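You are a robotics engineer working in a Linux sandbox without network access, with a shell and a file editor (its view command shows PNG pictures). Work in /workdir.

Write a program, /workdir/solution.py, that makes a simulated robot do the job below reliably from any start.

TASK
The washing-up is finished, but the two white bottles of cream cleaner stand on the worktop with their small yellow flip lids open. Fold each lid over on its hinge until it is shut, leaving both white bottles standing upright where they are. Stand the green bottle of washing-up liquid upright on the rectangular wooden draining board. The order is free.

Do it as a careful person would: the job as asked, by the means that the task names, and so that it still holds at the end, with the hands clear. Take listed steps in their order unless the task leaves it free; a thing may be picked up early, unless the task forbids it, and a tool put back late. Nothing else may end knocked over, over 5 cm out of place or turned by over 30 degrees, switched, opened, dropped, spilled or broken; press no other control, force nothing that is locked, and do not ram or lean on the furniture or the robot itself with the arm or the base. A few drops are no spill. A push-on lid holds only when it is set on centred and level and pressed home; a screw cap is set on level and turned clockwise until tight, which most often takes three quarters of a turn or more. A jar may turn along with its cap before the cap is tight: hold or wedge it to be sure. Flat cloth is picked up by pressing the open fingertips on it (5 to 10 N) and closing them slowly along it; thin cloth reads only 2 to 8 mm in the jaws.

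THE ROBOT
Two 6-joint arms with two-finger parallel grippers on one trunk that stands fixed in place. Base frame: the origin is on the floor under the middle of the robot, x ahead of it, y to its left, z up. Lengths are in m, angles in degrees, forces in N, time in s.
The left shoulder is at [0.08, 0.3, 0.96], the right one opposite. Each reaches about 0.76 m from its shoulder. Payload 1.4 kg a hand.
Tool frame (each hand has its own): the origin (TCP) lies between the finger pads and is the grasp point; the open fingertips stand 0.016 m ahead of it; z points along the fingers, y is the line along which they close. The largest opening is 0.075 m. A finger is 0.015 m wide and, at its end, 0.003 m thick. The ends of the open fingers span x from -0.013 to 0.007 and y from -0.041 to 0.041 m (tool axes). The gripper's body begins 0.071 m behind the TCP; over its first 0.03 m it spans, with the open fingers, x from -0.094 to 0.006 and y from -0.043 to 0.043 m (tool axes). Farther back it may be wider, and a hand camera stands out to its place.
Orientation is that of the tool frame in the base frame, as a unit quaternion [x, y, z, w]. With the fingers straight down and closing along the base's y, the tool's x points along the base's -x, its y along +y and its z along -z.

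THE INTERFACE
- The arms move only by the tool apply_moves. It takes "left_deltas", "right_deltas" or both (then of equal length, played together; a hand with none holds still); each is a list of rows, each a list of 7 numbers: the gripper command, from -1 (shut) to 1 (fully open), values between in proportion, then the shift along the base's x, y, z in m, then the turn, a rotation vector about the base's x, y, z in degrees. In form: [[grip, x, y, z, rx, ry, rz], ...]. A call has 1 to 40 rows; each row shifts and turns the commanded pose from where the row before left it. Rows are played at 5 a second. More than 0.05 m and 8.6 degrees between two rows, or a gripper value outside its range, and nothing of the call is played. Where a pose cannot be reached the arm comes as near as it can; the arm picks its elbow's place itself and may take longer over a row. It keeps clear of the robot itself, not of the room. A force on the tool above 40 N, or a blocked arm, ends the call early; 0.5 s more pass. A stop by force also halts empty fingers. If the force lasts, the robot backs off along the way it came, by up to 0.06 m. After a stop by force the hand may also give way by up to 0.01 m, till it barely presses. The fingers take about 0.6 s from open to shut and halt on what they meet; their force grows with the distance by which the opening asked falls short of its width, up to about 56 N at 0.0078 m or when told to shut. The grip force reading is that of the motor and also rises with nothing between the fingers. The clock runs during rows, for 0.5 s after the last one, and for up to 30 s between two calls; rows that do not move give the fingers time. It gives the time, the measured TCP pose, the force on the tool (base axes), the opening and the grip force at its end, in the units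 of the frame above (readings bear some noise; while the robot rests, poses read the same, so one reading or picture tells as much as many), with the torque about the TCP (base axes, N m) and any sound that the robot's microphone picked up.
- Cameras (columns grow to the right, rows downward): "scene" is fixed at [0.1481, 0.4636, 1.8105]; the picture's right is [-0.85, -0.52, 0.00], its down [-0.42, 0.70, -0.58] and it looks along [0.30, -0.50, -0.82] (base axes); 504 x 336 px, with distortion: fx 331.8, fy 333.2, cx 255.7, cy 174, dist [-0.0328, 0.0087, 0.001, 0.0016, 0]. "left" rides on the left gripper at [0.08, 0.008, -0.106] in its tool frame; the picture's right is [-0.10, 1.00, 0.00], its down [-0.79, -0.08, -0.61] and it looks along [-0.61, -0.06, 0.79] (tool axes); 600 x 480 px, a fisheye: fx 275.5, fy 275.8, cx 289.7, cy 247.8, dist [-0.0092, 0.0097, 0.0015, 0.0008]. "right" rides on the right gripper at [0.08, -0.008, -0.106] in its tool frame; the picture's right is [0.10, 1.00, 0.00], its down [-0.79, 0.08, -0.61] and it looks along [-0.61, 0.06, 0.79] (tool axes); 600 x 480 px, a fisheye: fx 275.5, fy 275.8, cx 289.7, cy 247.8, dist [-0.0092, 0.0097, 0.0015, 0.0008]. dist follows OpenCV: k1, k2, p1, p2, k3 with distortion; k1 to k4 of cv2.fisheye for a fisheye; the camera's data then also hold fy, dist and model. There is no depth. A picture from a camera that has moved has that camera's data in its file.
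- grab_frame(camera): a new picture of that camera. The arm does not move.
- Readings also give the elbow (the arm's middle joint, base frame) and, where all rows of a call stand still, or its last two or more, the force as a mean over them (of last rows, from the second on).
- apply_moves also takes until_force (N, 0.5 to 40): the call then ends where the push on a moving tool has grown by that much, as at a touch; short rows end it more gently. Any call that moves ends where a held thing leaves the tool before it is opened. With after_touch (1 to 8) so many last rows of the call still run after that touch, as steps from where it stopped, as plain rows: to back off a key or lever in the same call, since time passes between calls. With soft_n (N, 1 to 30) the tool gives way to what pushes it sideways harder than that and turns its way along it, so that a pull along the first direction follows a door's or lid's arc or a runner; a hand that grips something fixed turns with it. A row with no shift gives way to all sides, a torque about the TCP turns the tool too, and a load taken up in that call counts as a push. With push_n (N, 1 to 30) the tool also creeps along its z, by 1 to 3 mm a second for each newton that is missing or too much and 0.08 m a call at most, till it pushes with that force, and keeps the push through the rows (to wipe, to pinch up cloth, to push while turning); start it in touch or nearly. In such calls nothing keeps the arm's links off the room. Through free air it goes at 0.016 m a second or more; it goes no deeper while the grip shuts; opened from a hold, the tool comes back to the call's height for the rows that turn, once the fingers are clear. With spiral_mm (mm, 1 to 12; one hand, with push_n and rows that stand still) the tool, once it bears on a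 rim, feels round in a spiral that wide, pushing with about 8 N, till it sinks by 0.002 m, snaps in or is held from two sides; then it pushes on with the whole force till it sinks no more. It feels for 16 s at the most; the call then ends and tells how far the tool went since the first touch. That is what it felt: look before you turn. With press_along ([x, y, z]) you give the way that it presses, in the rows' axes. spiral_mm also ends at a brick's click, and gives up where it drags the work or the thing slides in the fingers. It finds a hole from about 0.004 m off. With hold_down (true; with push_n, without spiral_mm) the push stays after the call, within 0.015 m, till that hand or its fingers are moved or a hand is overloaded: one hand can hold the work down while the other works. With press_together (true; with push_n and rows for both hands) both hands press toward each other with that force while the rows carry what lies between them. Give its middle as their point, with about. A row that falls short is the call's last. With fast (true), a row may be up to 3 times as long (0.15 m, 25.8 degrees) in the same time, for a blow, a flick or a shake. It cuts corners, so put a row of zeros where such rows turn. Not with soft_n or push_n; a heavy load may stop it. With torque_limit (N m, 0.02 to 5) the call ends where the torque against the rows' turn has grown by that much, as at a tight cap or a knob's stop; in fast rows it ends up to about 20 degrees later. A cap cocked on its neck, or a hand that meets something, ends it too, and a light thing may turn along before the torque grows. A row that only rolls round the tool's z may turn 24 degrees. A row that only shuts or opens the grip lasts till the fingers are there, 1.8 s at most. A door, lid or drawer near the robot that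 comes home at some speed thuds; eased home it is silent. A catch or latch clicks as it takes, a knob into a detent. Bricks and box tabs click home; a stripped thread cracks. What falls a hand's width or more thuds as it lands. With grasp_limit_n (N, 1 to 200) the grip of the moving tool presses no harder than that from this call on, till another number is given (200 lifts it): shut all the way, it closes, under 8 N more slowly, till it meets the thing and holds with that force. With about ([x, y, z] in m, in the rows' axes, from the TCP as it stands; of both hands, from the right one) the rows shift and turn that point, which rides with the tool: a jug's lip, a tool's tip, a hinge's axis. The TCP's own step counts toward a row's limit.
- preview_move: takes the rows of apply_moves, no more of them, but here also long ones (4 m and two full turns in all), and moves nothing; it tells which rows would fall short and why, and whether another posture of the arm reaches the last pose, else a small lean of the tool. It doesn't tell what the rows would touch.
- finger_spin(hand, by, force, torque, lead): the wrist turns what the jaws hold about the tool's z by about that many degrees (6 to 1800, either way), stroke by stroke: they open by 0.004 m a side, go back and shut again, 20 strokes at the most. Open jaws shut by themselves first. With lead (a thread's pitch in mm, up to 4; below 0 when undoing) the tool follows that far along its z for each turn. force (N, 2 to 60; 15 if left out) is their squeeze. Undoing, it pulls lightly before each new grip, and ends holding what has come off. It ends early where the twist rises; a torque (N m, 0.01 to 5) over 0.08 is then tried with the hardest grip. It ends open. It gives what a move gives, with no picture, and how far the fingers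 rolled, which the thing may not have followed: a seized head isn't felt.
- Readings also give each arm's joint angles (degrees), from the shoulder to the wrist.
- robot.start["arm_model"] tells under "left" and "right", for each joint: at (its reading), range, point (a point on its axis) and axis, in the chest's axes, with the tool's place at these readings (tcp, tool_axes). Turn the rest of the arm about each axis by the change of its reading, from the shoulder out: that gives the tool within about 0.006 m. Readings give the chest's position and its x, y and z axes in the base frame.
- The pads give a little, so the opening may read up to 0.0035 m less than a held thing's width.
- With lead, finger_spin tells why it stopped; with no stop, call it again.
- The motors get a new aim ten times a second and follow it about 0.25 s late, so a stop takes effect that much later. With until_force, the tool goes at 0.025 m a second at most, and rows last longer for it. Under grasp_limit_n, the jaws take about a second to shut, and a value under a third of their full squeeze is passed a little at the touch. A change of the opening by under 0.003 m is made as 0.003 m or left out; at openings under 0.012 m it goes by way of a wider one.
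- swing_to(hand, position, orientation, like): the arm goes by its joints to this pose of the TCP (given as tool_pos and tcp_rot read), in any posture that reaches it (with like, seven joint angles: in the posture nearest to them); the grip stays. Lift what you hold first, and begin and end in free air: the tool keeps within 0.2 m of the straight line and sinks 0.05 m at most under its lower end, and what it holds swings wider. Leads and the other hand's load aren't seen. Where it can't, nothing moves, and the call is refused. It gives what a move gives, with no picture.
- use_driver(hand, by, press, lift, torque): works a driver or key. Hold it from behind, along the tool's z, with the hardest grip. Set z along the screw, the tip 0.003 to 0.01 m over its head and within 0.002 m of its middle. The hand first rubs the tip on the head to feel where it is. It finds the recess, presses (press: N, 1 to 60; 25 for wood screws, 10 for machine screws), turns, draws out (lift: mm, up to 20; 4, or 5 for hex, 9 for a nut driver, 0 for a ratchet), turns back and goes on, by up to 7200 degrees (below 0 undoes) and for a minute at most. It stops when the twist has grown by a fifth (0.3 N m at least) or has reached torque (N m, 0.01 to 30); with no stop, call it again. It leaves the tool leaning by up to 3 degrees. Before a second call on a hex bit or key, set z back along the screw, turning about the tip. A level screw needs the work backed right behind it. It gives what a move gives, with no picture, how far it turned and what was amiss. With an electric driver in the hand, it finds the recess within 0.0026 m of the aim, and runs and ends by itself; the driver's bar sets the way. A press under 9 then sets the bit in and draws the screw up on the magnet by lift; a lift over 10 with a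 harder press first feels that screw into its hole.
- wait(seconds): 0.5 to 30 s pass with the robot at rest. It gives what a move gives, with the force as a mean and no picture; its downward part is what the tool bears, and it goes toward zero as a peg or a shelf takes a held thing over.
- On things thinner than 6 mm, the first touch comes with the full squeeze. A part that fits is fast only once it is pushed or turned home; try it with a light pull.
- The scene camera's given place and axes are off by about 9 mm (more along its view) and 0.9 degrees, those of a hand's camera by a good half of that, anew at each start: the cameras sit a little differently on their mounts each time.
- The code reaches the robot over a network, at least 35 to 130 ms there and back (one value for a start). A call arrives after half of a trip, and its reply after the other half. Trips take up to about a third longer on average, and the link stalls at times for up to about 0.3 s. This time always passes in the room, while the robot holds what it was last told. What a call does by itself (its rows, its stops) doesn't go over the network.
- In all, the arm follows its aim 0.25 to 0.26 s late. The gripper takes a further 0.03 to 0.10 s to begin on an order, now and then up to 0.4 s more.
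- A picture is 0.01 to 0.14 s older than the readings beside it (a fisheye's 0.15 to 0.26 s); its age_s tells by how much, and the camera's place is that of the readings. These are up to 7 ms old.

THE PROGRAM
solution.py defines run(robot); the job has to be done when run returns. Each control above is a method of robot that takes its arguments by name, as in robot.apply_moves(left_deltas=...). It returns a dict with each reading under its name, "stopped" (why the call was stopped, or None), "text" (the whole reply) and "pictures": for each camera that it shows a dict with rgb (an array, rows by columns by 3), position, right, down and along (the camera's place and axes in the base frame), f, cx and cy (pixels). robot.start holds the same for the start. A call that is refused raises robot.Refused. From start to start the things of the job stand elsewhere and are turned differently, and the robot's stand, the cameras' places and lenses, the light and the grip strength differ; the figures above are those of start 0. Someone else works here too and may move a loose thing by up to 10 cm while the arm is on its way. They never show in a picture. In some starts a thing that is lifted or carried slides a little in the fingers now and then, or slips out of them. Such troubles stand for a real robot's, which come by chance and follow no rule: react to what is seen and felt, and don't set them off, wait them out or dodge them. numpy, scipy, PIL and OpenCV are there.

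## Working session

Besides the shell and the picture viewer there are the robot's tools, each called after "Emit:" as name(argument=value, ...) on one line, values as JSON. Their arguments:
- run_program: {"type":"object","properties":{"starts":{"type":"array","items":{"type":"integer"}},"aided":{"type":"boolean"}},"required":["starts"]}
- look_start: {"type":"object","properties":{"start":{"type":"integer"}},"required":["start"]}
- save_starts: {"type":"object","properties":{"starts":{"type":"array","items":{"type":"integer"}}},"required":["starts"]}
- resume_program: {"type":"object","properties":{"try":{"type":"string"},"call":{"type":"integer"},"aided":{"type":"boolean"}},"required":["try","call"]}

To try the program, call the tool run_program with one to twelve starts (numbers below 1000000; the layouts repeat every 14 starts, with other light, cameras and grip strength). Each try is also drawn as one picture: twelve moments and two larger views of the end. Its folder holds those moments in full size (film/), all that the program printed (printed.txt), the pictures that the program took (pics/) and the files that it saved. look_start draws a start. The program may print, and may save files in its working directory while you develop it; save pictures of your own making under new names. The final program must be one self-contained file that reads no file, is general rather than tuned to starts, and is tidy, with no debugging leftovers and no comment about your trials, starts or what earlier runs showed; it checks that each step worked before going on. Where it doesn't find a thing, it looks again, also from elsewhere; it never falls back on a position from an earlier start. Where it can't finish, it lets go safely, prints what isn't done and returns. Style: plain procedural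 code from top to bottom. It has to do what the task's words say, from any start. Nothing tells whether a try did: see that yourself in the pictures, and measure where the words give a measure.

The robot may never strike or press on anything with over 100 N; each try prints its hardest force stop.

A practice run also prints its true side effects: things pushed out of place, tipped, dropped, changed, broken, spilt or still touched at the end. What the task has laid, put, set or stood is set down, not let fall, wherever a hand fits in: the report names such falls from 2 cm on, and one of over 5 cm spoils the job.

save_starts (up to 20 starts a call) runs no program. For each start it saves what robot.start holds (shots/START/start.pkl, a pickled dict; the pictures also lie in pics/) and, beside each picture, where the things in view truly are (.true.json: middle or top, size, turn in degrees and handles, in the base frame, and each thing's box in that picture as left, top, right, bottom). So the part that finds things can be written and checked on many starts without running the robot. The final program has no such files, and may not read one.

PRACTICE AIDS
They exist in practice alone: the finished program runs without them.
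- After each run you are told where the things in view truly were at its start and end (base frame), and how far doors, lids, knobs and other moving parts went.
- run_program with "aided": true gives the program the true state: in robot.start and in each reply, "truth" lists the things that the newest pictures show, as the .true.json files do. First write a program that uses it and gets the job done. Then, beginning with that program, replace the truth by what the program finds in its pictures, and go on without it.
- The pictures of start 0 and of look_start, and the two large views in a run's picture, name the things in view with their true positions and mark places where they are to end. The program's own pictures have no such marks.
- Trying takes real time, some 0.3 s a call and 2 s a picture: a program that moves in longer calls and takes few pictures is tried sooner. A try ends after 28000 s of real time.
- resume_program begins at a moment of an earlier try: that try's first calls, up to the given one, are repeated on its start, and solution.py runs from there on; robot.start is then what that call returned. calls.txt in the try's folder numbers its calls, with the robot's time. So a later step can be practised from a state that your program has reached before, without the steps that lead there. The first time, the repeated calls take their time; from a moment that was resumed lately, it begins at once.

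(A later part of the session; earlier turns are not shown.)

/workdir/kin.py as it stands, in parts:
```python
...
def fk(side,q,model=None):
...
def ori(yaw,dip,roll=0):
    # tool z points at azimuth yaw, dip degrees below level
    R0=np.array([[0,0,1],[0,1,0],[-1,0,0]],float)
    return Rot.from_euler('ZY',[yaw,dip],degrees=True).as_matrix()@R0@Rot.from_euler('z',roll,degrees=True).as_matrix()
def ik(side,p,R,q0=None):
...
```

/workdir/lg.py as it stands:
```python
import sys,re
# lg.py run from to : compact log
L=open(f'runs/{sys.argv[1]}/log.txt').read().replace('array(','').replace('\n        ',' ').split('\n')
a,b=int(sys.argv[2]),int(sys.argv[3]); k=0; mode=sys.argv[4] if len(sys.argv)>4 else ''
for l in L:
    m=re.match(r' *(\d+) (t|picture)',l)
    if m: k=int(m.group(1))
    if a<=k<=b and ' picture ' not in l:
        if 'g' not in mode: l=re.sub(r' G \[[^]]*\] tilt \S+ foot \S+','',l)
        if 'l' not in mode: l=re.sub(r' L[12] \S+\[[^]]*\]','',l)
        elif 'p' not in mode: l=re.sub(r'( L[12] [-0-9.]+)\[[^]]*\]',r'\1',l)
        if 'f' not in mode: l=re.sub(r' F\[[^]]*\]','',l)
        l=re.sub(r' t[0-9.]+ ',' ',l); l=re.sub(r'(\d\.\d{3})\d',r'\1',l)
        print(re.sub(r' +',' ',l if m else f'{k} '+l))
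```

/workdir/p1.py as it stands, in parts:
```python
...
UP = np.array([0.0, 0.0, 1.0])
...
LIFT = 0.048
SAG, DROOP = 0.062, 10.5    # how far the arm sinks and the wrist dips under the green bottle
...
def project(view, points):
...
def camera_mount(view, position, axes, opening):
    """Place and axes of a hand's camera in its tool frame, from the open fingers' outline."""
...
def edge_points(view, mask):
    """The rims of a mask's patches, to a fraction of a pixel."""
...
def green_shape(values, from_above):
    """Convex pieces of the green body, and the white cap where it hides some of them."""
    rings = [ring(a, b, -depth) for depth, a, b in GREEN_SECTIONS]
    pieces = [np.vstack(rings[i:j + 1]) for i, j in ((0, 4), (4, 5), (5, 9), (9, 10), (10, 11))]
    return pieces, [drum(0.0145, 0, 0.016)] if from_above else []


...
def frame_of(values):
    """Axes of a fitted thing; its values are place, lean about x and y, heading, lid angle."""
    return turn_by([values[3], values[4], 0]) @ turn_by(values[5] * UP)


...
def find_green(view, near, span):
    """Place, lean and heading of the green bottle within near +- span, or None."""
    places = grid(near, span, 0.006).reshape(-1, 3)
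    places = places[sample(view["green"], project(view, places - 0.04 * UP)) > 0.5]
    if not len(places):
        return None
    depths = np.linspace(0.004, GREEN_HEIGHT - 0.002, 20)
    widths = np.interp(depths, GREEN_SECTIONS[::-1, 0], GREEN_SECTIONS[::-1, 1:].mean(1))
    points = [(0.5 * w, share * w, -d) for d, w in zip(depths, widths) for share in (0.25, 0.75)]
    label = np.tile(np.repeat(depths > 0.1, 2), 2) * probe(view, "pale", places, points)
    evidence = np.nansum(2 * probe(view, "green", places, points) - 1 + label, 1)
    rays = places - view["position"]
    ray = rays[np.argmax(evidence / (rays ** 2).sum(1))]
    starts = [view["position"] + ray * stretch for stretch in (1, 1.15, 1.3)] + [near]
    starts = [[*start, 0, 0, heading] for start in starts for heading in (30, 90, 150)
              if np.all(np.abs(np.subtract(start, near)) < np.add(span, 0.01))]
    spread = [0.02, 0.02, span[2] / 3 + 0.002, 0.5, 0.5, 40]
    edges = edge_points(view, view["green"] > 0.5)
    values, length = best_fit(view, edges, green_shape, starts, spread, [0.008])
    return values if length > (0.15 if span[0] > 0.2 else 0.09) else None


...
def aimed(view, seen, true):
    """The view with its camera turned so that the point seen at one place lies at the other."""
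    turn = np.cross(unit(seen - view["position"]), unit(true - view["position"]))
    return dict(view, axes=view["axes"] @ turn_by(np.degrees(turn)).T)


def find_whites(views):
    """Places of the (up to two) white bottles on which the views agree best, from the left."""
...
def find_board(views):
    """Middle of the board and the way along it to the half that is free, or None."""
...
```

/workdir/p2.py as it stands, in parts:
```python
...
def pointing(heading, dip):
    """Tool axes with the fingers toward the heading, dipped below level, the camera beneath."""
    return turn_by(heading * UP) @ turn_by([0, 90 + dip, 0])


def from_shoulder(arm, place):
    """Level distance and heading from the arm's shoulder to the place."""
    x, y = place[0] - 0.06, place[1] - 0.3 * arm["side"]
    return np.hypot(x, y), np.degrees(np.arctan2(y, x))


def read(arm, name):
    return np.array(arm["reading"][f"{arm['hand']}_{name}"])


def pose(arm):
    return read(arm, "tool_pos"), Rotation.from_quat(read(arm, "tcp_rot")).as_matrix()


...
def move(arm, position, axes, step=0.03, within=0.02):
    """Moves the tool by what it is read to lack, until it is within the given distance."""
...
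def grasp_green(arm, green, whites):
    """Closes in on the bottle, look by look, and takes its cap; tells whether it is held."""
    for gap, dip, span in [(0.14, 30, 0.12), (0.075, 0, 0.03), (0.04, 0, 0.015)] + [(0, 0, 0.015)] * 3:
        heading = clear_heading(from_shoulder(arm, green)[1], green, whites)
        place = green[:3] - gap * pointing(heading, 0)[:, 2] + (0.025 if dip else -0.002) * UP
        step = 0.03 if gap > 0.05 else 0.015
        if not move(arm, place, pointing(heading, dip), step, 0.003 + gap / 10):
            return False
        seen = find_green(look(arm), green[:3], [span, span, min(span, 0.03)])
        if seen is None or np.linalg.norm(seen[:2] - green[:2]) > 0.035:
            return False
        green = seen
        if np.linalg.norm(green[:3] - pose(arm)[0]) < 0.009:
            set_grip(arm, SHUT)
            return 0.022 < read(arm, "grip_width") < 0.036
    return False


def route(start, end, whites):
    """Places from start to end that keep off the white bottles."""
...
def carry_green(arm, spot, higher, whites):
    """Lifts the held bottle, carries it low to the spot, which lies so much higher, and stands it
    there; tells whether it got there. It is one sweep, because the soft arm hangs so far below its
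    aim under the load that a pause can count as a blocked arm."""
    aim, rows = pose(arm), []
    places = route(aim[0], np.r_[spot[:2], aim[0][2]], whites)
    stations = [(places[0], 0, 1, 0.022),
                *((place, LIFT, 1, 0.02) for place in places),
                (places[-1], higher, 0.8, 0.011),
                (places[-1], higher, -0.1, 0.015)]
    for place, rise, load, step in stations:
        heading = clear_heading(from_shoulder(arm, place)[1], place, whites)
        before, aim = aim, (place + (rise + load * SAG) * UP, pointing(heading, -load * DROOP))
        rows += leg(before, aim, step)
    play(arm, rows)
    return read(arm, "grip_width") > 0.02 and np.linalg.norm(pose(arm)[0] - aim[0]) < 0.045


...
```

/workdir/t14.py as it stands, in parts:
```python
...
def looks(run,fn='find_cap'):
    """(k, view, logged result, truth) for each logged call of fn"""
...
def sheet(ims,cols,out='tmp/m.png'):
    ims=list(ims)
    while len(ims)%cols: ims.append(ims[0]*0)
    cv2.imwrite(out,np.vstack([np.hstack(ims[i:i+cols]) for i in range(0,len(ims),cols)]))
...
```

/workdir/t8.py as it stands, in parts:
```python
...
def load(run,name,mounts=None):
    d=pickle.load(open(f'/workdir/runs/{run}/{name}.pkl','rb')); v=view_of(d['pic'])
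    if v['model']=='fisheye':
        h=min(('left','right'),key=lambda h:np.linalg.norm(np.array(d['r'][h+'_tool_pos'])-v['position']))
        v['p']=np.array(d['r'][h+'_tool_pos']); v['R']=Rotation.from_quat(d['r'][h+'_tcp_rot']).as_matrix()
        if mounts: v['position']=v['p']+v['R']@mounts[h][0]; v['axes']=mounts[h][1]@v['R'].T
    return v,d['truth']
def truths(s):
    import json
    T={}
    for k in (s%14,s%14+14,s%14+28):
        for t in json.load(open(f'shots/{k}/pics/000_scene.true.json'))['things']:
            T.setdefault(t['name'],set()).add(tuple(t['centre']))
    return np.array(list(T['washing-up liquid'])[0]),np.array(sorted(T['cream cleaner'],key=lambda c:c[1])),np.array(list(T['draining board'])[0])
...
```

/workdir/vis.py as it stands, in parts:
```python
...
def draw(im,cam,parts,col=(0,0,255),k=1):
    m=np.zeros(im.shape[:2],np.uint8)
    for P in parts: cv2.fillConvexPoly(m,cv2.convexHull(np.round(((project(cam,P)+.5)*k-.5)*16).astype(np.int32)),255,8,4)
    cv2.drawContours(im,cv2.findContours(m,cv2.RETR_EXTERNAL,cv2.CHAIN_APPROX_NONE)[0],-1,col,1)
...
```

```bash
cd /workdir && python3 - <<'E'
from kin import *
np.set_printoptions(precision=3,suppress=True)
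p,R,pts=fk('right',[0,50,0,2,0,90,0]); print(p,R[:,2]); print(np.array(pts))
for z in (1.17,1.19,1.21,1.23,1.25):
    ok=[r for r in np.arange(0.66,0.75,0.002) if ik('right',np.array([0.06+r,-0.3,z]),ori(0,-10.5),[0,40,0,50,-10,90,0])[1]<2e-4]
    print(z,round(max(ok),3))
E
cat > t28.py <<'E'
from t14 import *
import multiprocessing as mp, importlib
runs=sorted(r[5:] for k in ('021','025','026','027') for r in glob.glob(f'runs/{k}_start*') if r[5:] not in('025_start14','025_start28'))
def job(run):
    out=[]; prev=None
    L=looks(run,'find_green')
    for k,v,x,T in L:
        if v['model']=='fisheye' and 'R' in v:
            dip=-np.degrees(np.arcsin(v['R'][2,2]))
            if abs(dip-38)>3 and prev is not None:
                gap=np.linalg.norm((v['p']-prev[:3])[:2]); span=0.12 if dip>15 else 0.03 if gap>0.058 else 0.015
                pic={a:v[a] for a in ('position','axes','p','R')}
                out.append((run,k,pic,prev,span,x,gap))
        if x is not None: prev=x
    return out
if __name__=='__main__':
    with mp.Pool(2) as p: R=sum(p.map(job,runs),[])
    pickle.dump(R,open('tmp/close.pkl','wb')); print(len(R))
E
OMP_NUM_THREADS=1 timeout 550 python3 t28.py
```

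```text
[ 0.655 -0.3    1.441] [ 0.788 -0.     0.616]
[[ 0.06  -0.3    0.919]
 [ 0.08  -0.3    0.96 ]
 [ 0.08  -0.3    0.96 ]
 [ 0.282 -0.3    1.13 ]
 [ 0.438 -0.3    1.328]
 [ 0.473 -0.3    1.404]
 [ 0.525 -0.3    1.395]]
1.17 0.736
1.19 0.726
1.21 0.716
1.23 0.704
1.25 0.692
156
```

```bash
cd /workdir && python3 - <<'E'
s=open('p1.py').read()
open('q1.py','w').write(s.replace('for heading in (30, 90, 150)','for heading in (0, 45, 90, 135)'))
open('q2.py','w').write(s.replace('for heading in (30, 90, 150)','for heading in (10, 60, 120)'))
E
cat > t29.py <<'E'
from t14 import *
import multiprocessing as mp, importlib
R=pickle.load(open('tmp/close.pkl','rb')); mods=[importlib.import_module(m) for m in sys.argv[1:]]
def job(i):
    run,k,pic,prev,span,x,gap=R[i]
    v,T=load(run,f'v{k}'); v.update(pic); res=[]; t=time.time()
    G=[t for t in T or [] if t['name']=='washing-up liquid']
    for m in mods: res.append(m.find_green(v,prev[:3],[span,span,min(span,.03)]))
    return res,(np.array(G[0]['centre'])+[0,0,0.084] if G else prev[:3]*np.nan),time.time()-t
if __name__=='__main__':
    with mp.Pool(2) as p: O=p.map(job,range(len(R)))
    pickle.dump(O,open('tmp/t29.pkl','wb')); last=None
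    for (run,k,pic,prev,span,x,gap),(res,G,dt) in zip(R,O):
        if run!=last: print('\n'+run[:3]+run[9:].ljust(4),end=''); last=run
        if gap>0.11: print(' ||',end='')
        f=lambda x:'None' if x is None else '%d,%d'%tuple(np.round((x[:3]-G)[[0,2]]*1000))
        print(' '+(f(res[0]) if all(a is not None and res[0] is not None and np.linalg.norm(a[:3]-res[0][:3])<0.004 for a in res) else '('+'/'.join(map(f,res))+')'),end='')
E
OMP_NUM_THREADS=1 timeout 570 python3 t29.py p1 q1 q2
```

```text
02114   || (11,27/6,31/6,31) 0,28 -3,26 -6,23 || (10,24/10,24/7,29) -1,27 -3,25 -6,22 || 11,26 1,27 -2,25 -6,22 || (11,26/8,30/11,27) 0,27 -3,25 -6,22
02116   || 14,3 12,6 13,6 13,8
02118   || 10,6 (20,10/9,6/9,7) 10,5 5,8
02121   || -4,-14 10,-8 11,-6 10,-5
02124   || 6,1 4,4 5,4 2,4
02125   || 6,3 0,8 2,6 1,6
02126   || -4,-10 8,-9 10,-6 8,-6
02127   || -4,-11 9,-11 10,-5 7,-6
02529   || -1,-11 8,-13 6,-12 7,-9 || 0,-13 8,-13 7,-13 8,-10
02531   || 18,-4 14,4 9,5 7,7
02533   || 4,-10 9,-6 10,-4 8,-4
02537   || 7,7 2,7 5,7 (12,9/2,8/2,8)
02614   || 7,31 -1,28 -7,25 -6,23
02617   || 16,-3 19,6 15,3 8,6
02618   || 10,6 9,6 (16,10/5,7/16,10) 0,8 || 8,6 14,8 19,8 -2,7 || 10,6 18,10 (12,8/5,5/10,7) 2,7
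02628   || (10,26/5,31/5,31) -1,27 -3,26 -6,23
02629   || -2,-12 6,-13 6,-12 8,-8
02642   || 11,26 0,27 -3,26 -6,22
02739   || 7,2 3,6 5,7 2,6
02740   || -3,-9 11,-7 10,-6 8,-7
02741   || -2,-11 6,-11 11,-5 7,-6
02744   || (72,-2/62,-1/34,1) || 28,11 (19,6/12,6/13,7) 10,6 4,6
02745   || (16,-3/16,-3/10,1) 16,5 (12,2/12,2/16,3) 7,6 9,7
02746   || 9,6 (16,8/10,6/10,7) (5,6/-3,7/5,6) 0,8 3,9
02747   || 3,-9 (7,-7/13,-4/7,-7) 8,-5 7,-4
02749   || -4,-12 9,-9 11,-6 10,-6
02750   || 2,-5 5,-5 6,-1 6,0 || 2,-5 (0,-8/2,-6/8,-3) (6,-2/6,-2/1,-5) 5,-1
02751   || (14,0/6,6/6,6) 2,6 6,5 4,7
02752   || 7,0 4,3 (20,3/22,4/14,2) 9,4 (5,4/5,4/20,2)
02762   || 6,5 1,10 1,8 1,10 || 2,9 -2,10 2,9 2,9
```

```bash
cd /workdir && cat > t26.py <<'E'
from t14 import *
R=pickle.load(open('tmp/close.pkl','rb')); ims=[]
for a in sys.argv[1:]:
    run,k=a.split(':'); run,k,pic,prev,span,x,gap=[r for r in R if r[0]==run and r[1]==int(k)][0]
    v,T=load(run,f'v{k}'); v.update(pic)
    im=cv2.resize(v['rgb'][:,:,::-1],None,fx=2,fy=2,interpolation=cv2.INTER_CUBIC)
    P=[x[:3]+p@frame_of(x).T for p in green_shape(x,False)[0]]; draw(im,v,P,k=2)
    for e in edge_points(v,v['green']>0.5): im[int(2*e[1]+1)%960,int(2*e[0]+1)%1200]=(255,0,255)
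    c=project(v,x[:3]-0.08*UP)*2; x0=int(np.clip(c[0]-150,0,900)); y0=int(np.clip(c[1]-300,0,360))
    ims.append(im[y0:y0+600,x0:x0+300][::-1,::-1].copy())
sheet(ims,4)
E
python3 -c "
import pickle
print([(r[0][9:],r[1]) for r in pickle.load(open('/workdir/tmp/close.pkl','rb')) if r[0] in('027_start44','027_start52','027_start45')])"; OMP_NUM_THREADS=1 python3 t26.py 027_start44:14 027_start44:24 027_start44:26 027_start45:14
```

```text
[('44', 14), ('44', 24), ('44', 26), ('44', 28), ('44', 30), ('45', 14), ('45', 16), ('45', 18), ('45', 20), ('45', 23), ('52', 14), ('52', 16), ('52', 18), ('52', 20), ('52', 23)]
```

View /workdir/tmp/m.png

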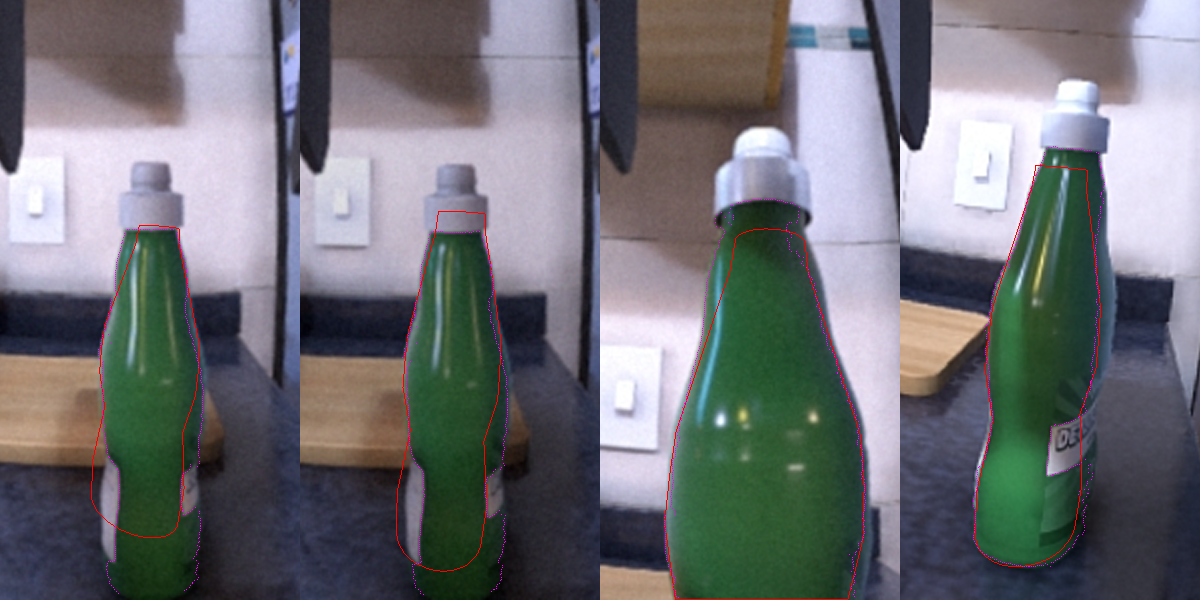

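```bash
cd /workdir && python3 - <<'E'
s=open('p1.py').read(); a='0.5, 0.5, 40]'
assert a in s
open('q1.py','w').write(s.replace(a,'2, 0.5, 40]'))
open('q2.py','w').write(s.replace(a,'2, 2, 40]'))
E
OMP_NUM_THREADS=1 timeout 570 python3 t29.py p1 q1 q2
```

```text
02114   || 11,27 0,28 (-3,26/-3,26/-6,24) -6,23 || 10,24 -1,27 -3,25 -6,22 || 11,26 1,27 -2,25 -6,22 || 11,26 0,27 -3,25 -6,22
02116   || (14,3/5,4/6,4) (12,6/4,3/4,3) 13,6 13,8
02118   || 10,6 (20,10/3,7/2,7) 10,5 5,8
02121   || (-4,-14/-2,-12/8,-13) (10,-8/12,-8/14,-7) (11,-6/12,-6/17,-4) (10,-5/10,-6/15,-3)
02124   || 6,1 4,4 5,4 2,4
02125   || 6,3 0,8 2,6 1,6
02126   || (-4,-10/-4,-10/8,-9) 8,-9 10,-6 8,-6
02127   || (-4,-11/-3,-11/3,-11) 9,-11 10,-5 7,-6
02529   || (-1,-11/1,-11/6,-11) 8,-13 6,-12 7,-9 || (0,-13/1,-12/8,-12) 8,-13 7,-13 8,-10
02531   || (18,-4/17,-4/30,-4) 14,4 9,5 (7,7/11,9/15,10)
02533   || (4,-10/5,-9/13,-9) 9,-6 10,-4 8,-4
02537   || (7,7/6,7/20,4) 2,7 5,7 12,9
02614   || 7,31 -1,28 (-7,25/-3,27/-6,26) -6,23
02617   || (16,-3/16,-4/28,-3) 19,6 15,3 8,6
02618   || (10,6/10,6/16,5) (9,6/3,7/5,6) (16,10/12,10/15,11) 0,8 || (8,6/15,2/20,1) (14,8/3,6/-2,6) (19,8/7,7/7,7) -2,7 || 10,6 (18,10/3,8/2,8) (12,8/7,7/7,7) 2,7
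02628   || 10,26 -1,27 -3,26 -6,23
02629   || (-2,-12/-1,-11/6,-11) 6,-13 (6,-12/5,-12/2,-14) 8,-8
02642   || 11,26 0,27 -3,26 -6,22
02739   || 7,2 (3,6/3,6/13,9) 5,7 (2,6/3,8/5,9)
02740   || (-3,-9/-3,-9/5,-9) 11,-7 10,-6 8,-7
02741   || (-2,-11/-2,-11/7,-8) 6,-11 (11,-5/11,-5/6,-6) 7,-6
02744   || (72,-2/4,4/3,4) || (28,11/8,-2/7,-2) (19,6/10,5/11,5) 10,6 (4,6/3,6/-2,5)
02745   || (16,-3/15,-3/31,-4) 16,5 12,2 7,6 (9,7/16,11/10,7)
02746   || 9,6 (16,8/5,5/8,6) (5,6/5,7/10,8) 0,8 3,9
02747   || (3,-9/5,-9/13,-8) (7,-7/13,-3/17,-2) 8,-5 (7,-4/7,-4/12,0)
02749   || (-4,-12/-1,-12/8,-12) (9,-9/11,-7/15,-7) 11,-6 (10,-6/11,-6/14,-4)
02750   || (2,-5/1,-5/8,-4) 5,-5 6,-1 6,0 || 2,-5 (0,-8/7,-4/8,-3) (6,-2/3,-3/1,-4) 5,-1
02751   || (14,0/6,6/19,3) 2,6 6,5 (4,7/8,7/8,7)
02752   || 7,0 (4,3/5,4/11,6) (20,3/27,2/24,-2) (9,4/8,0/11,2) 5,4
02762   || 6,5 1,10 1,8 1,10 || 2,9 -2,10 2,9 2,9
```

```bash
cd /workdir && cat > t30.py <<'E'
from t14 import *
import multiprocessing as mp, importlib
mods=[importlib.import_module(m) for m in sys.argv[2:]]
runs=sorted(r[5:] for k in sys.argv[1].split(',') for r in glob.glob(f'runs/{k}_start*'))
def surveys(run):
    """the four views of each survey, with the truth"""
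    L=open(f'runs/{run}/log.txt').read().split('\n'); M={}; pics=[]; out=[]
    for l in L:
        m=re.match(r' *(\d+) picture (\w+)',l)
        if m: k,h=int(m.group(1)),m.group(2); pics.append(k)
        if 'camera_mount' in l and float(l.split()[-1])>M.get(h+'q',-1):
            v,_=load(run,f'v{k}'); M[h],M[h+'q']=camera_mount(v,v['p'],v['R'],0.075)
        if 'find_board' in l: out.append((pics[-4:],dict(M)))
    return out
def job(run):
    f=f'tmp/sv_{run}.pkl'
    if not os.path.exists(f): pickle.dump(surveys(run),open(f,'wb'))
    S=pickle.load(open(f,'rb')); _,W,B=truths(int(run.split('start')[1])); out=''
    for ks,M in (S[0],S[-1]):
        V=[load(run,f'v{k}',M) for k in ks]; G=[t for v,T in V for t in T or [] if t['name']=='washing-up liquid'][-1]; G=np.array(G['centre'])+[0,0,.084]
        out+=run[:3]+run[9:].ljust(4)
        for m in mods:
            views=[v for v,T in V]; h=G[2]
            g=[m.find_green(v,[0.55,-0.1,h],[0.3,0.6,0.06*(v['model']=='fisheye')]) for v in views]
            green=next(g[i] for i in (3,0,2,1) if g[i] is not None)
            views=[m.aimed(v,s[:3]-0.1*UP,np.r_[green[:2],h-0.1]) for v,s in zip(views,g) if s is not None]
            w=m.find_whites(views); b=m.find_board(views); e=lambda a,b:'%d,%d'%tuple(np.round((a-b)[:2]*1000))
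            out+=(' | g '+' '.join('-' if x is None else e(x[:3],G) for x in g)+' w '+' '.join(e(x,W[np.argmin(np.linalg.norm(W-x,axis=1))]) for x in w)+' b '+e(b[0],B)+('' if b[1][1]<0 else ' FLIP')).ljust(66)
        out+='\n'
    return out
if __name__=='__main__':
    with mp.Pool(2) as p: print(''.join(p.map(job,runs)))
E
OMP_NUM_THREADS=1 timeout 570 python3 t30.py 026,027 p1 q1; OMP_NUM_THREADS=1 python3 t26.py 027_start52:16 027_start52:18 027_start52:20 027_start52:23
```

```text
02614   | g 3,2 -5,15 44,-38 11,8 w 4,12 4,12 b 9,7                       | g 4,3 -5,15 44,-42 11,8 w 8,12 8,12 b 12,6                     
02614   | g -10,-3 -1,14 93,-58 1,9 w -4,12 -4,8 b -5,10                  | g -9,-2 0,14 98,-64 0,8 w -4,12 -4,8 b -5,10                   
02617   | g 10,-1 -3,13 -20,13 29,0 w 16,8 28,12 b 48,7                   | g 9,-2 -3,13 -20,11 31,-2 w 20,8 28,12 b 50,6                  
02617   | g 8,-6 -7,12 - 6,-1 w 8,4 8,4 b 6,4                             | g 6,-8 -6,11 - 5,-1 w 8,4 8,4 b 4,4                            
02618   | g 8,6 2,41 8,9 11,5 w 4,11 4,11 b 26,4                          | g 8,6 2,40 -2,20 12,5 w 8,15 4,11 b 23,4                       
02618   | g 2,12 0,44 11,4 7,11 w 4,15 8,15 b 6,9                         | g 2,12 0,44 11,4 6,12 w 4,15 4,11 b 6,9                        
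02628   | g 5,5 1,18 20,0 9,10 w -4,12 12,16 b 7,9                        | g 6,5 1,17 23,-6 10,9 w 0,12 12,16 b 8,10                      
02628   | g -6,4 -6,17 60,-31 1,12 w -4,12 4,12 b -2,14                   | g -6,5 -5,16 61,-32 1,12 w -4,8 4,12 b -3,14                   
02629   | g -9,9 15,-12 8,-30 -8,1 w -32,-2 -8,2 b -39,9                  | g -9,9 16,-13 5,-23 -10,2 w -36,-2 -12,2 b -43,8               
02629   | g -18,16 30,-6 129,-132 -18,11 w -28,-2 -12,6 b -29,9           | g -20,17 30,-7 129,-133 -20,12 w -28,-2 -12,10 b -32,10        
02642   | g 1,4 11,-14 23,-7 10,10 w 4,16 12,16 b 11,8                    | g 3,5 11,-15 22,-8 11,10 w 4,16 12,16 b 12,8                   
02642   | g -5,2 12,-14 88,-69 1,12 w 0,12 8,16 b 4,10                    | g -5,3 12,-15 91,-72 -1,12 w 0,12 8,16 b 1,9                   
02739   | g 4,-7 -5,24 -7,1 11,-1 w 20,5 16,5 b 9,-2                      | g 4,-7 -4,23 -10,5 11,-1 w 24,5 16,5 b 9,-4                    
02739   | g 10,-13 -9,25 64,-57 6,-9 w 16,-3 12,-3 b 2,-7                 | g 11,-13 -9,25 60,-53 6,-10 w 16,-3 12,-3 b -1,-8              
02740   | g -8,-8 15,9 16,-65 0,-10 w 8,-11 8,-15 b 2,-18                 | g -8,-8 15,7 16,-65 0,-9 w 8,-11 8,-11 b 1,-17                 
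02740   | g -16,-15 23,8 123,-164 -18,-12 w -4,-15 -8,-11 b -15,-15       | g -16,-15 23,7 118,-162 -18,-12 w -4,-15 -8,-11 b -15,-15      
02741   | g -2,-5 -3,-8 15,-17 - w 0,-7 -4,-7 b -4,-9                     | g -4,-5 -3,-8 14,-14 5,-6 w 20,-15 8,-7 b 2,-14                
02741   | g -10,-5 -7,-13 148,-131 -9,-7 w 8,-19 4,-3 b -5,-12            | g -10,-5 -7,-13 147,-129 -11,-6 w 8,-19 -4,-7 b -10,-13        
02744   | g 13,4 10,4 -4,9 24,0 w 4,13 28,13 b 33,-5                      | g 9,7 10,4 -10,15 20,2 w 4,13 28,13 b 27,-2                    
02744   | g 22,15 9,4 67,-97 21,12 w -4,9 28,13 b 18,3                    | g 9,19 9,4 65,-95 13,16 w -4,17 24,13 b 10,4                   
02745   | g 17,1 10,7 -22,12 29,0 w 36,8 28,12 b 48,4                     | g 17,1 11,6 -21,8 28,-1 w 32,8 28,12 b 48,4                    
02745   | g 51,3 12,9 -9,3 9,-5 w 20,4 12,0 b 8,-2                        | g 48,1 12,10 -3,-2 8,-5 w 20,4 12,0 b 8,-1                     
02746   | g 8,4 10,33 -9,32 11,4 w 4,11 8,11 b 20,3                       | g 8,5 10,32 2,11 11,4 w 8,11 12,11 b 20,3                      
02746   | g 4,9 7,38 - 8,10 w 8,23 12,15 b 5,8                            | g 4,10 6,39 - 7,11 w 8,23 8,15 b 5,8                           
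02747   | g -2,-8 -4,8 0,-1 5,-9 w 12,-5 12,-5 b 13,-15                   | g -1,-8 -4,7 0,-1 5,-9 w 12,-1 12,-5 b 13,-15                  
02747   | g -6,-8 -2,9 21,-25 -3,-9 w 0,-5 8,-5 b -2,-11                  | g -5,-7 -2,9 21,-27 -4,-8 w 0,-5 8,-5 b -3,-10                 
02749   | g -15,0 -4,-7 4,-35 -12,-9 w -20,-10 -8,-14 b -9,-4             | g -14,1 -4,-8 -11,-20 -11,-9 w -16,-10 -8,-6 b -8,-4           
02749   | g -19,11 -8,-12 - -16,3 w -8,10 -8,2 b -15,5                    | g -19,12 -9,-13 - -16,4 w -8,10 -8,2 b -16,5                   
02750   | g 1,-6 -8,-17 -7,2 4,-2 w 21,-2 13,-2 b 16,-18                  | g 1,-6 -8,-16 -5,-6 4,-3 w 21,-2 13,-2 b 17,-19                
02750   | g -5,-21 -7,-28 - -7,-14 w 9,-14 9,-6 b -6,-14                  | g 1,-20 -7,-26 - -7,-14 w 9,-10 5,-6 b -5,-14                  
02751   | g 13,8 -18,11 -12,17 7,9 w 10,12 10,12 b 15,2                   | g 9,7 -18,10 -12,16 -1,9 w 2,8 2,8 b 6,4                       
02751   | g 3,5 -18,13 49,-90 4,13 w 6,16 10,16 b 12,13                   | g 3,4 -18,11 49,-88 3,12 w 6,16 10,12 b 11,14                  
02752   | g 8,-4 18,-26 -5,8 11,-2 w 16,-1 16,3 b 15,-4                   | g 8,-4 16,-20 -3,1 12,-2 w 16,-1 16,3 b 19,-4                  
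02752   | g 1,-12 16,-18 - -5,-10 w 8,-9 4,-5 b -4,-8                     | g 1,-12 17,-17 - -3,-10 w 8,-9 4,-5 b -4,-9                    
02762   | g 6,9 8,1 2,13 9,9 w 2,11 6,11 b 17,2                           | g 5,9 8,0 6,0 10,8 w 2,11 6,11 b 19,1                          
02762   | g 3,14 8,4 140,-163 2,16 w 6,15 10,15 b 12,13                   | g 3,14 8,3 140,-166 2,16 w 6,15 10,15 b 12,13                  
```

View /workdir/tmp/m.png

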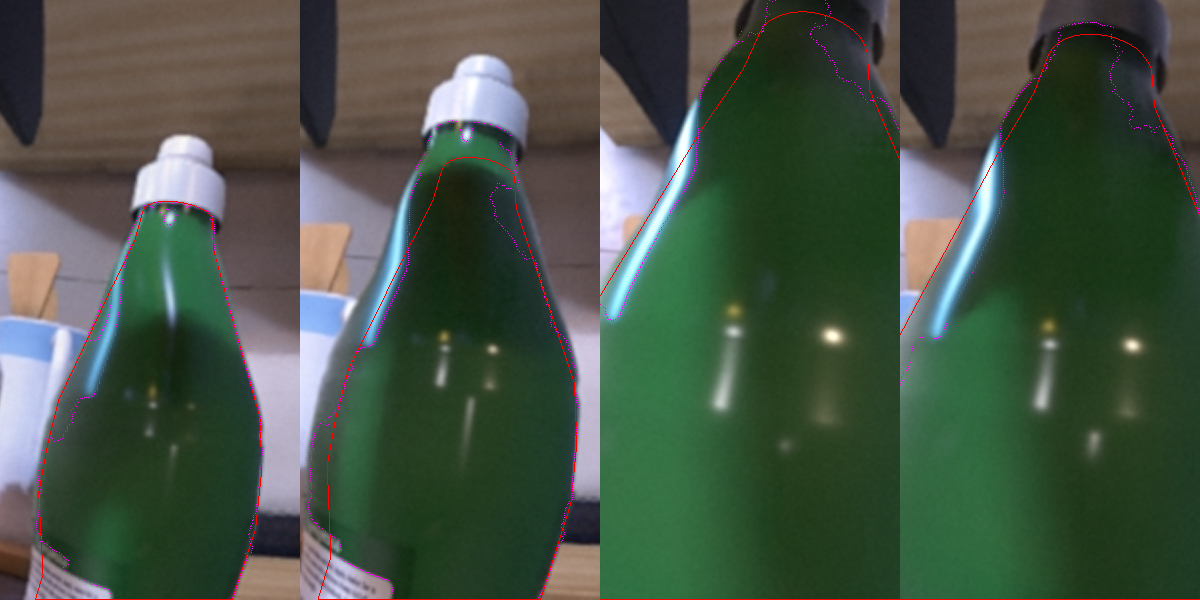

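```bash
cd /workdir && cp q1.py p1.py && python3 - <<'E'
p2=open('p2.py').read()
p2=p2.replace('''    for gap, dip, span in [(0.14, 30, 0.12), (0.075, 0, 0.03), (0.04, 0, 0.015)] + [(0, 0, 0.015)] * 3:''','''    for gap, dip, span in [(0.14, 30, 0.12), (0.075, 0, 0.03)] + [(0, 0, 0.015)] * 3:''')
p2=p2.replace('''        step = 0.03 if gap > 0.05 else 0.015
        if not move(arm, place, pointing(heading, dip), step, 0.003 + gap / 10):''','''        if not move(arm, place, pointing(heading, dip), 0.03 if gap else 0.015, 0.003 + gap / 10):''')
p2=p2.replace('''    aim, rows = pose(arm), []
    places = route(aim[0], np.r_[spot[:2], aim[0][2]], whites)
''','''    aim, rows = pose(arm), []
    height = aim[0][2]
    places = route(aim[0], np.r_[within_reach(arm, spot, height + LIFT + SAG)[:2], height], whites)
''')
p2=p2.replace('''def read(arm, name):''','''def within_reach(arm, place, height):
    """The place, drawn toward the shoulder until a level hand at this height gets over it."""
    distance, heading = from_shoulder(arm, place)
    return place - max(0, distance - 0.708 + 0.55 * (height - 1.21)) * pointing(heading, 0)[:, 2]


def read(arm, name):''')
open('p2.py','w').write(p2)
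E
cat p1.py p2.py dbg.py > solution.py && OMP_NUM_THREADS=1 python3 smoke.py 027_start45;  grep "g-1.00" /tmp/smoke/log.txt | cut -c1-200; cp solution.py v028.py; sed -n '/^def snap_lid/,/^def shut_lid/p' p2.py; python3 lg.py 027_start46 55 100 lf | cut -c1-170
```

```text
r8 s9 l10 r12 r14 r16 r23 r31 s32 l33 r35 l46 l48 l55 l65 l69 l71 l82 l88 
smoke done 50 moves
 19 t0.0 r n4 g-1.00 d[0 0 0] r[0 0 0] -> [ 0.5312 -0.2608  1.0991] y4.8 d-0.0 r-0.0 F[0 0 0] w0.0290/0    
 20 t0.0 r n32 g-1.00 d[211 153  14] r[-2  1 11] -> [ 0.742  -0.1082  1.1129] y15.7 d1.1 r0.0 F[0 0 0] w0.0290/0    
def snap_lid(arm, cap, axes):
    """Snaps the folded lid into its catch by a short push from above, brisker each time."""
    for stroke in STROKES:
        tip_to(arm, cap, ABOVE_LID, axes, within=0.008)
        if arm["clicked"]:
            return
        seen = look_at_cap(arm, cap, 0.012)
        if seen is None or not 1.5 < seen[6] < 45 or np.linalg.norm(seen[:2] - cap[:2]) > 0.015:
            return
        cap = np.r_[seen[:3], cap[3:]]
        if tip_to(arm, cap, ABOVE_LID, axes, within=0.003):
            down = np.r_[-stroke * UP, 0, 0, 0]
            play(arm, [down, STILL, -down], fast=True)


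def shut_lid(arm, place, others):
55 find_cap [ 0.542 0.149 1.119 4.187 0.894 -3.081 1.720]
 56 l n9 g-0.95 d[-192 83 -43] r[21 22 27] -> [0.267 0.278 1.141] y-30.8 d37.4 r-0.1 F[1 0 2] w0.002/0 L1 -0.0 L2 120.0
 57 l n4 g1.00 d[0 0 0] r[0 0 0] -> [0.267 0.279 1.141] y-30.1 d37.6 r0.2 F[1 1 2] w0.075/0 L1 -0.0 L2 120.0
 58 r n9 g1.00 d[138 167 13] r[ 3 -10 28] -> [ 0.408 -0.117 1.153 ] y27.5 d28.2 r0.2 F[-2 -1 -2] w0.074/0 L1 -0.0 L2 120.0
59 find_cap [ 0.531 -0.052 1.113 -0.925 -0.814 2.731 119.798]
 60 r n8 g1.00 d[45 2 11] r[ 15 -14 40] -> [ 0.452 -0.110 1.163] y68.0 d7.9 r0.2 F[-5 1 -3] w0.074/0 L1 -0.0 L2 120.0
61 find_cap [ 0.534 -0.057 1.114 -3.602 -1.059 0.356 122.381]
 62 r n4 g-0.95 d[0 0 0] r[0 0 0] -> [ 0.452 -0.110 1.164] y68.3 d7.7 r0.2 F[-2 1 0] w0.002/0 L1 -0.0 L2 120.0
 63 r n3 g-0.95 d[ 11 41 -20] r[ 0 0 -1] -> [ 0.462 -0.070 1.151] y67.8 d7.6 r-1.0 F[ 1 -1 2] w0.002/0 L1 -0.0 L2 120.0
 64 r n2 g-0.95 d[ 1 1 -7] r[0 1 0] -> [ 0.464 -0.070 1.144] y67.6 d7.8 r0.0 F[ 0 -1 1] w0.002/0 L1 -0.0 L2 120.0
 65 r n10 g-0.95 d[44 1 5] r[0 0 0] -> [ 0.508 -0.068 1.144] y67.3 d8.3 r0.7 F[-5 0 -2] w0.002/0 L1 -0.0 L2 50.4
 66 r n7 g-0.95 d[27 -1 1] r[ 0 -1 0] -> [ 0.534 -0.068 1.148] y67.8 d8.3 r-0.4 F[-1 0 0] w0.002/0 L1 -0.0 L2 25.8
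 67 r n4 g-0.95 d[ 2 -1 -14] r[0 0 0] -> [ 0.537 -0.070 1.137] y67.5 d7.8 r-0.5 F[0 1 2] w0.002/0 L1 -0.0 L2 10.4
 68 r n3 g-0.95 d[ 0 3 37] r[0 1 0] -> [ 0.536 -0.068 1.170] y67.8 d7.9 r0.4 F[-4 -1 -2] w0.002/0 L1 -0.0 L2 10.3
69 find_cap [ 0.532 -0.056 1.110 -0.501 -3.982 2.105 10.008]
 70 r n2 g-0.95 d[-2 1 -1] r[0 0 0] -> [ 0.536 -0.067 1.170] y67.8 d7.9 r0.2 F[1 0 0] w0.002/0 L1 -0.0 L2 10.3
 71 r n3 g-0.95 d[ 0 0 -60] r[0 0 0] -> [ 0.536 -0.067 1.168] y67.9 d8.0 r0.5 F[-4 -1 -4] w0.002/0 TAP L1 -0.0 L2 17.0
 72 r n2 g-0.95 d[-2 1 1] r[0 0 0] -> [ 0.536 -0.067 1.168 ] y68.1 d8.2 r0.2 F[-2 -1 -2] w0.002/0 L1 -0.0 L2 17.0
73 find_cap [ 0.531 -0.055 1.110 -3.287 -4.985 -1.846 13.722]
 74 r n2 g-0.95 d[-2 1 2] r[0 0 0] -> [ 0.536 -0.065 1.165] y67.7 d8.3 r0.1 F[5 0 2] w0.002/0 L1 -0.0 L2 17.0
 75 r n2 g-0.95 d[-2 -1 4] r[0 0 0] -> [ 0.534 -0.066 1.168 ] y67.7 d8.3 r-0.0 F[4 0 1] w0.002/0 L1 -0.0 L2 17.0
 76 r n3 g-0.95 d[ 0 0 -75] r[0 0 0] -> [ 0.531 -0.064 1.170] y67.5 d7.6 r-0.8 F[-7 -1 -4] w0.002/0 TAP L1 -0.0 L2 5.3
 77 r n2 g-0.95 d[ 2 -2 -1] r[0 1 0] -> [ 0.532 -0.066 1.174] y67.4 d8.0 r-0.2 F[-2 0 -1] w0.002/0 L1 -0.0 L2 5.3
78 find_cap [ 0.536 -0.058 1.110 -1.585 -2.45 2.443 4.909]
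 79 r n2 g-0.95 d[ 6 -3 -4] r[0 0 0] -> [ 0.537 -0.068 1.167] y67.5 d8.4 r0.4 F[-5 0 -3] w0.002/0 L1 -0.0 L2 5.3
 80 r n3 g-0.95 d[ 0 0 -90] r[0 0 0] -> [ 0.538 -0.072 1.170] y67.4 d8.0 r0.2 F[-8 0 -5] w0.002/0 TAP click L1 -0.0 L2 -0.0
 81 r n2 g-0.95 d[0 3 0] r[0 0 0] -> [ 0.538 -0.070 1.170] y67.8 d8.0 r0.2 F[-3 -1 -3] w0.002/0 L1 -0.0 L2 -0.0
 82 r n2 g-0.95 d[-1 3 3] r[0 0 0] -> [ 0.537 -0.067 1.171] y68.0 d7.9 r0.2 F[-4 -1 -4] w0.002/0 L1 -0.0 L2 -0.0
 83 r n5 g-0.95 d[-83 -46 6] r[0 0 0] -> [ 0.458 -0.109 1.176] y67.3 d8.1 r0.2 F[3 2 2] w0.002/0 L1 -0.0 L2 -0.0
84 find_cap [ 0.535 -0.054 1.113 -1.751 -2.608 2.302 2.255]
 85 r n12 g-0.95 d[-188 -170 -36] r[-18 26 -66] -> [ 0.267 -0.282 1.139 ] y0.5 d38.2 r0.1 F[1 2 0] w0.002/0 L1 -0.0 L2 -0.0
 86 r n4 g1.00 d[0 0 0] r[0 0 0] -> [ 0.267 -0.282 1.139] y0.6 d38.2 r0.1 F[ 0 0 -3] w0.075/0 L1 -0.0 L2 -0.0
86 
```

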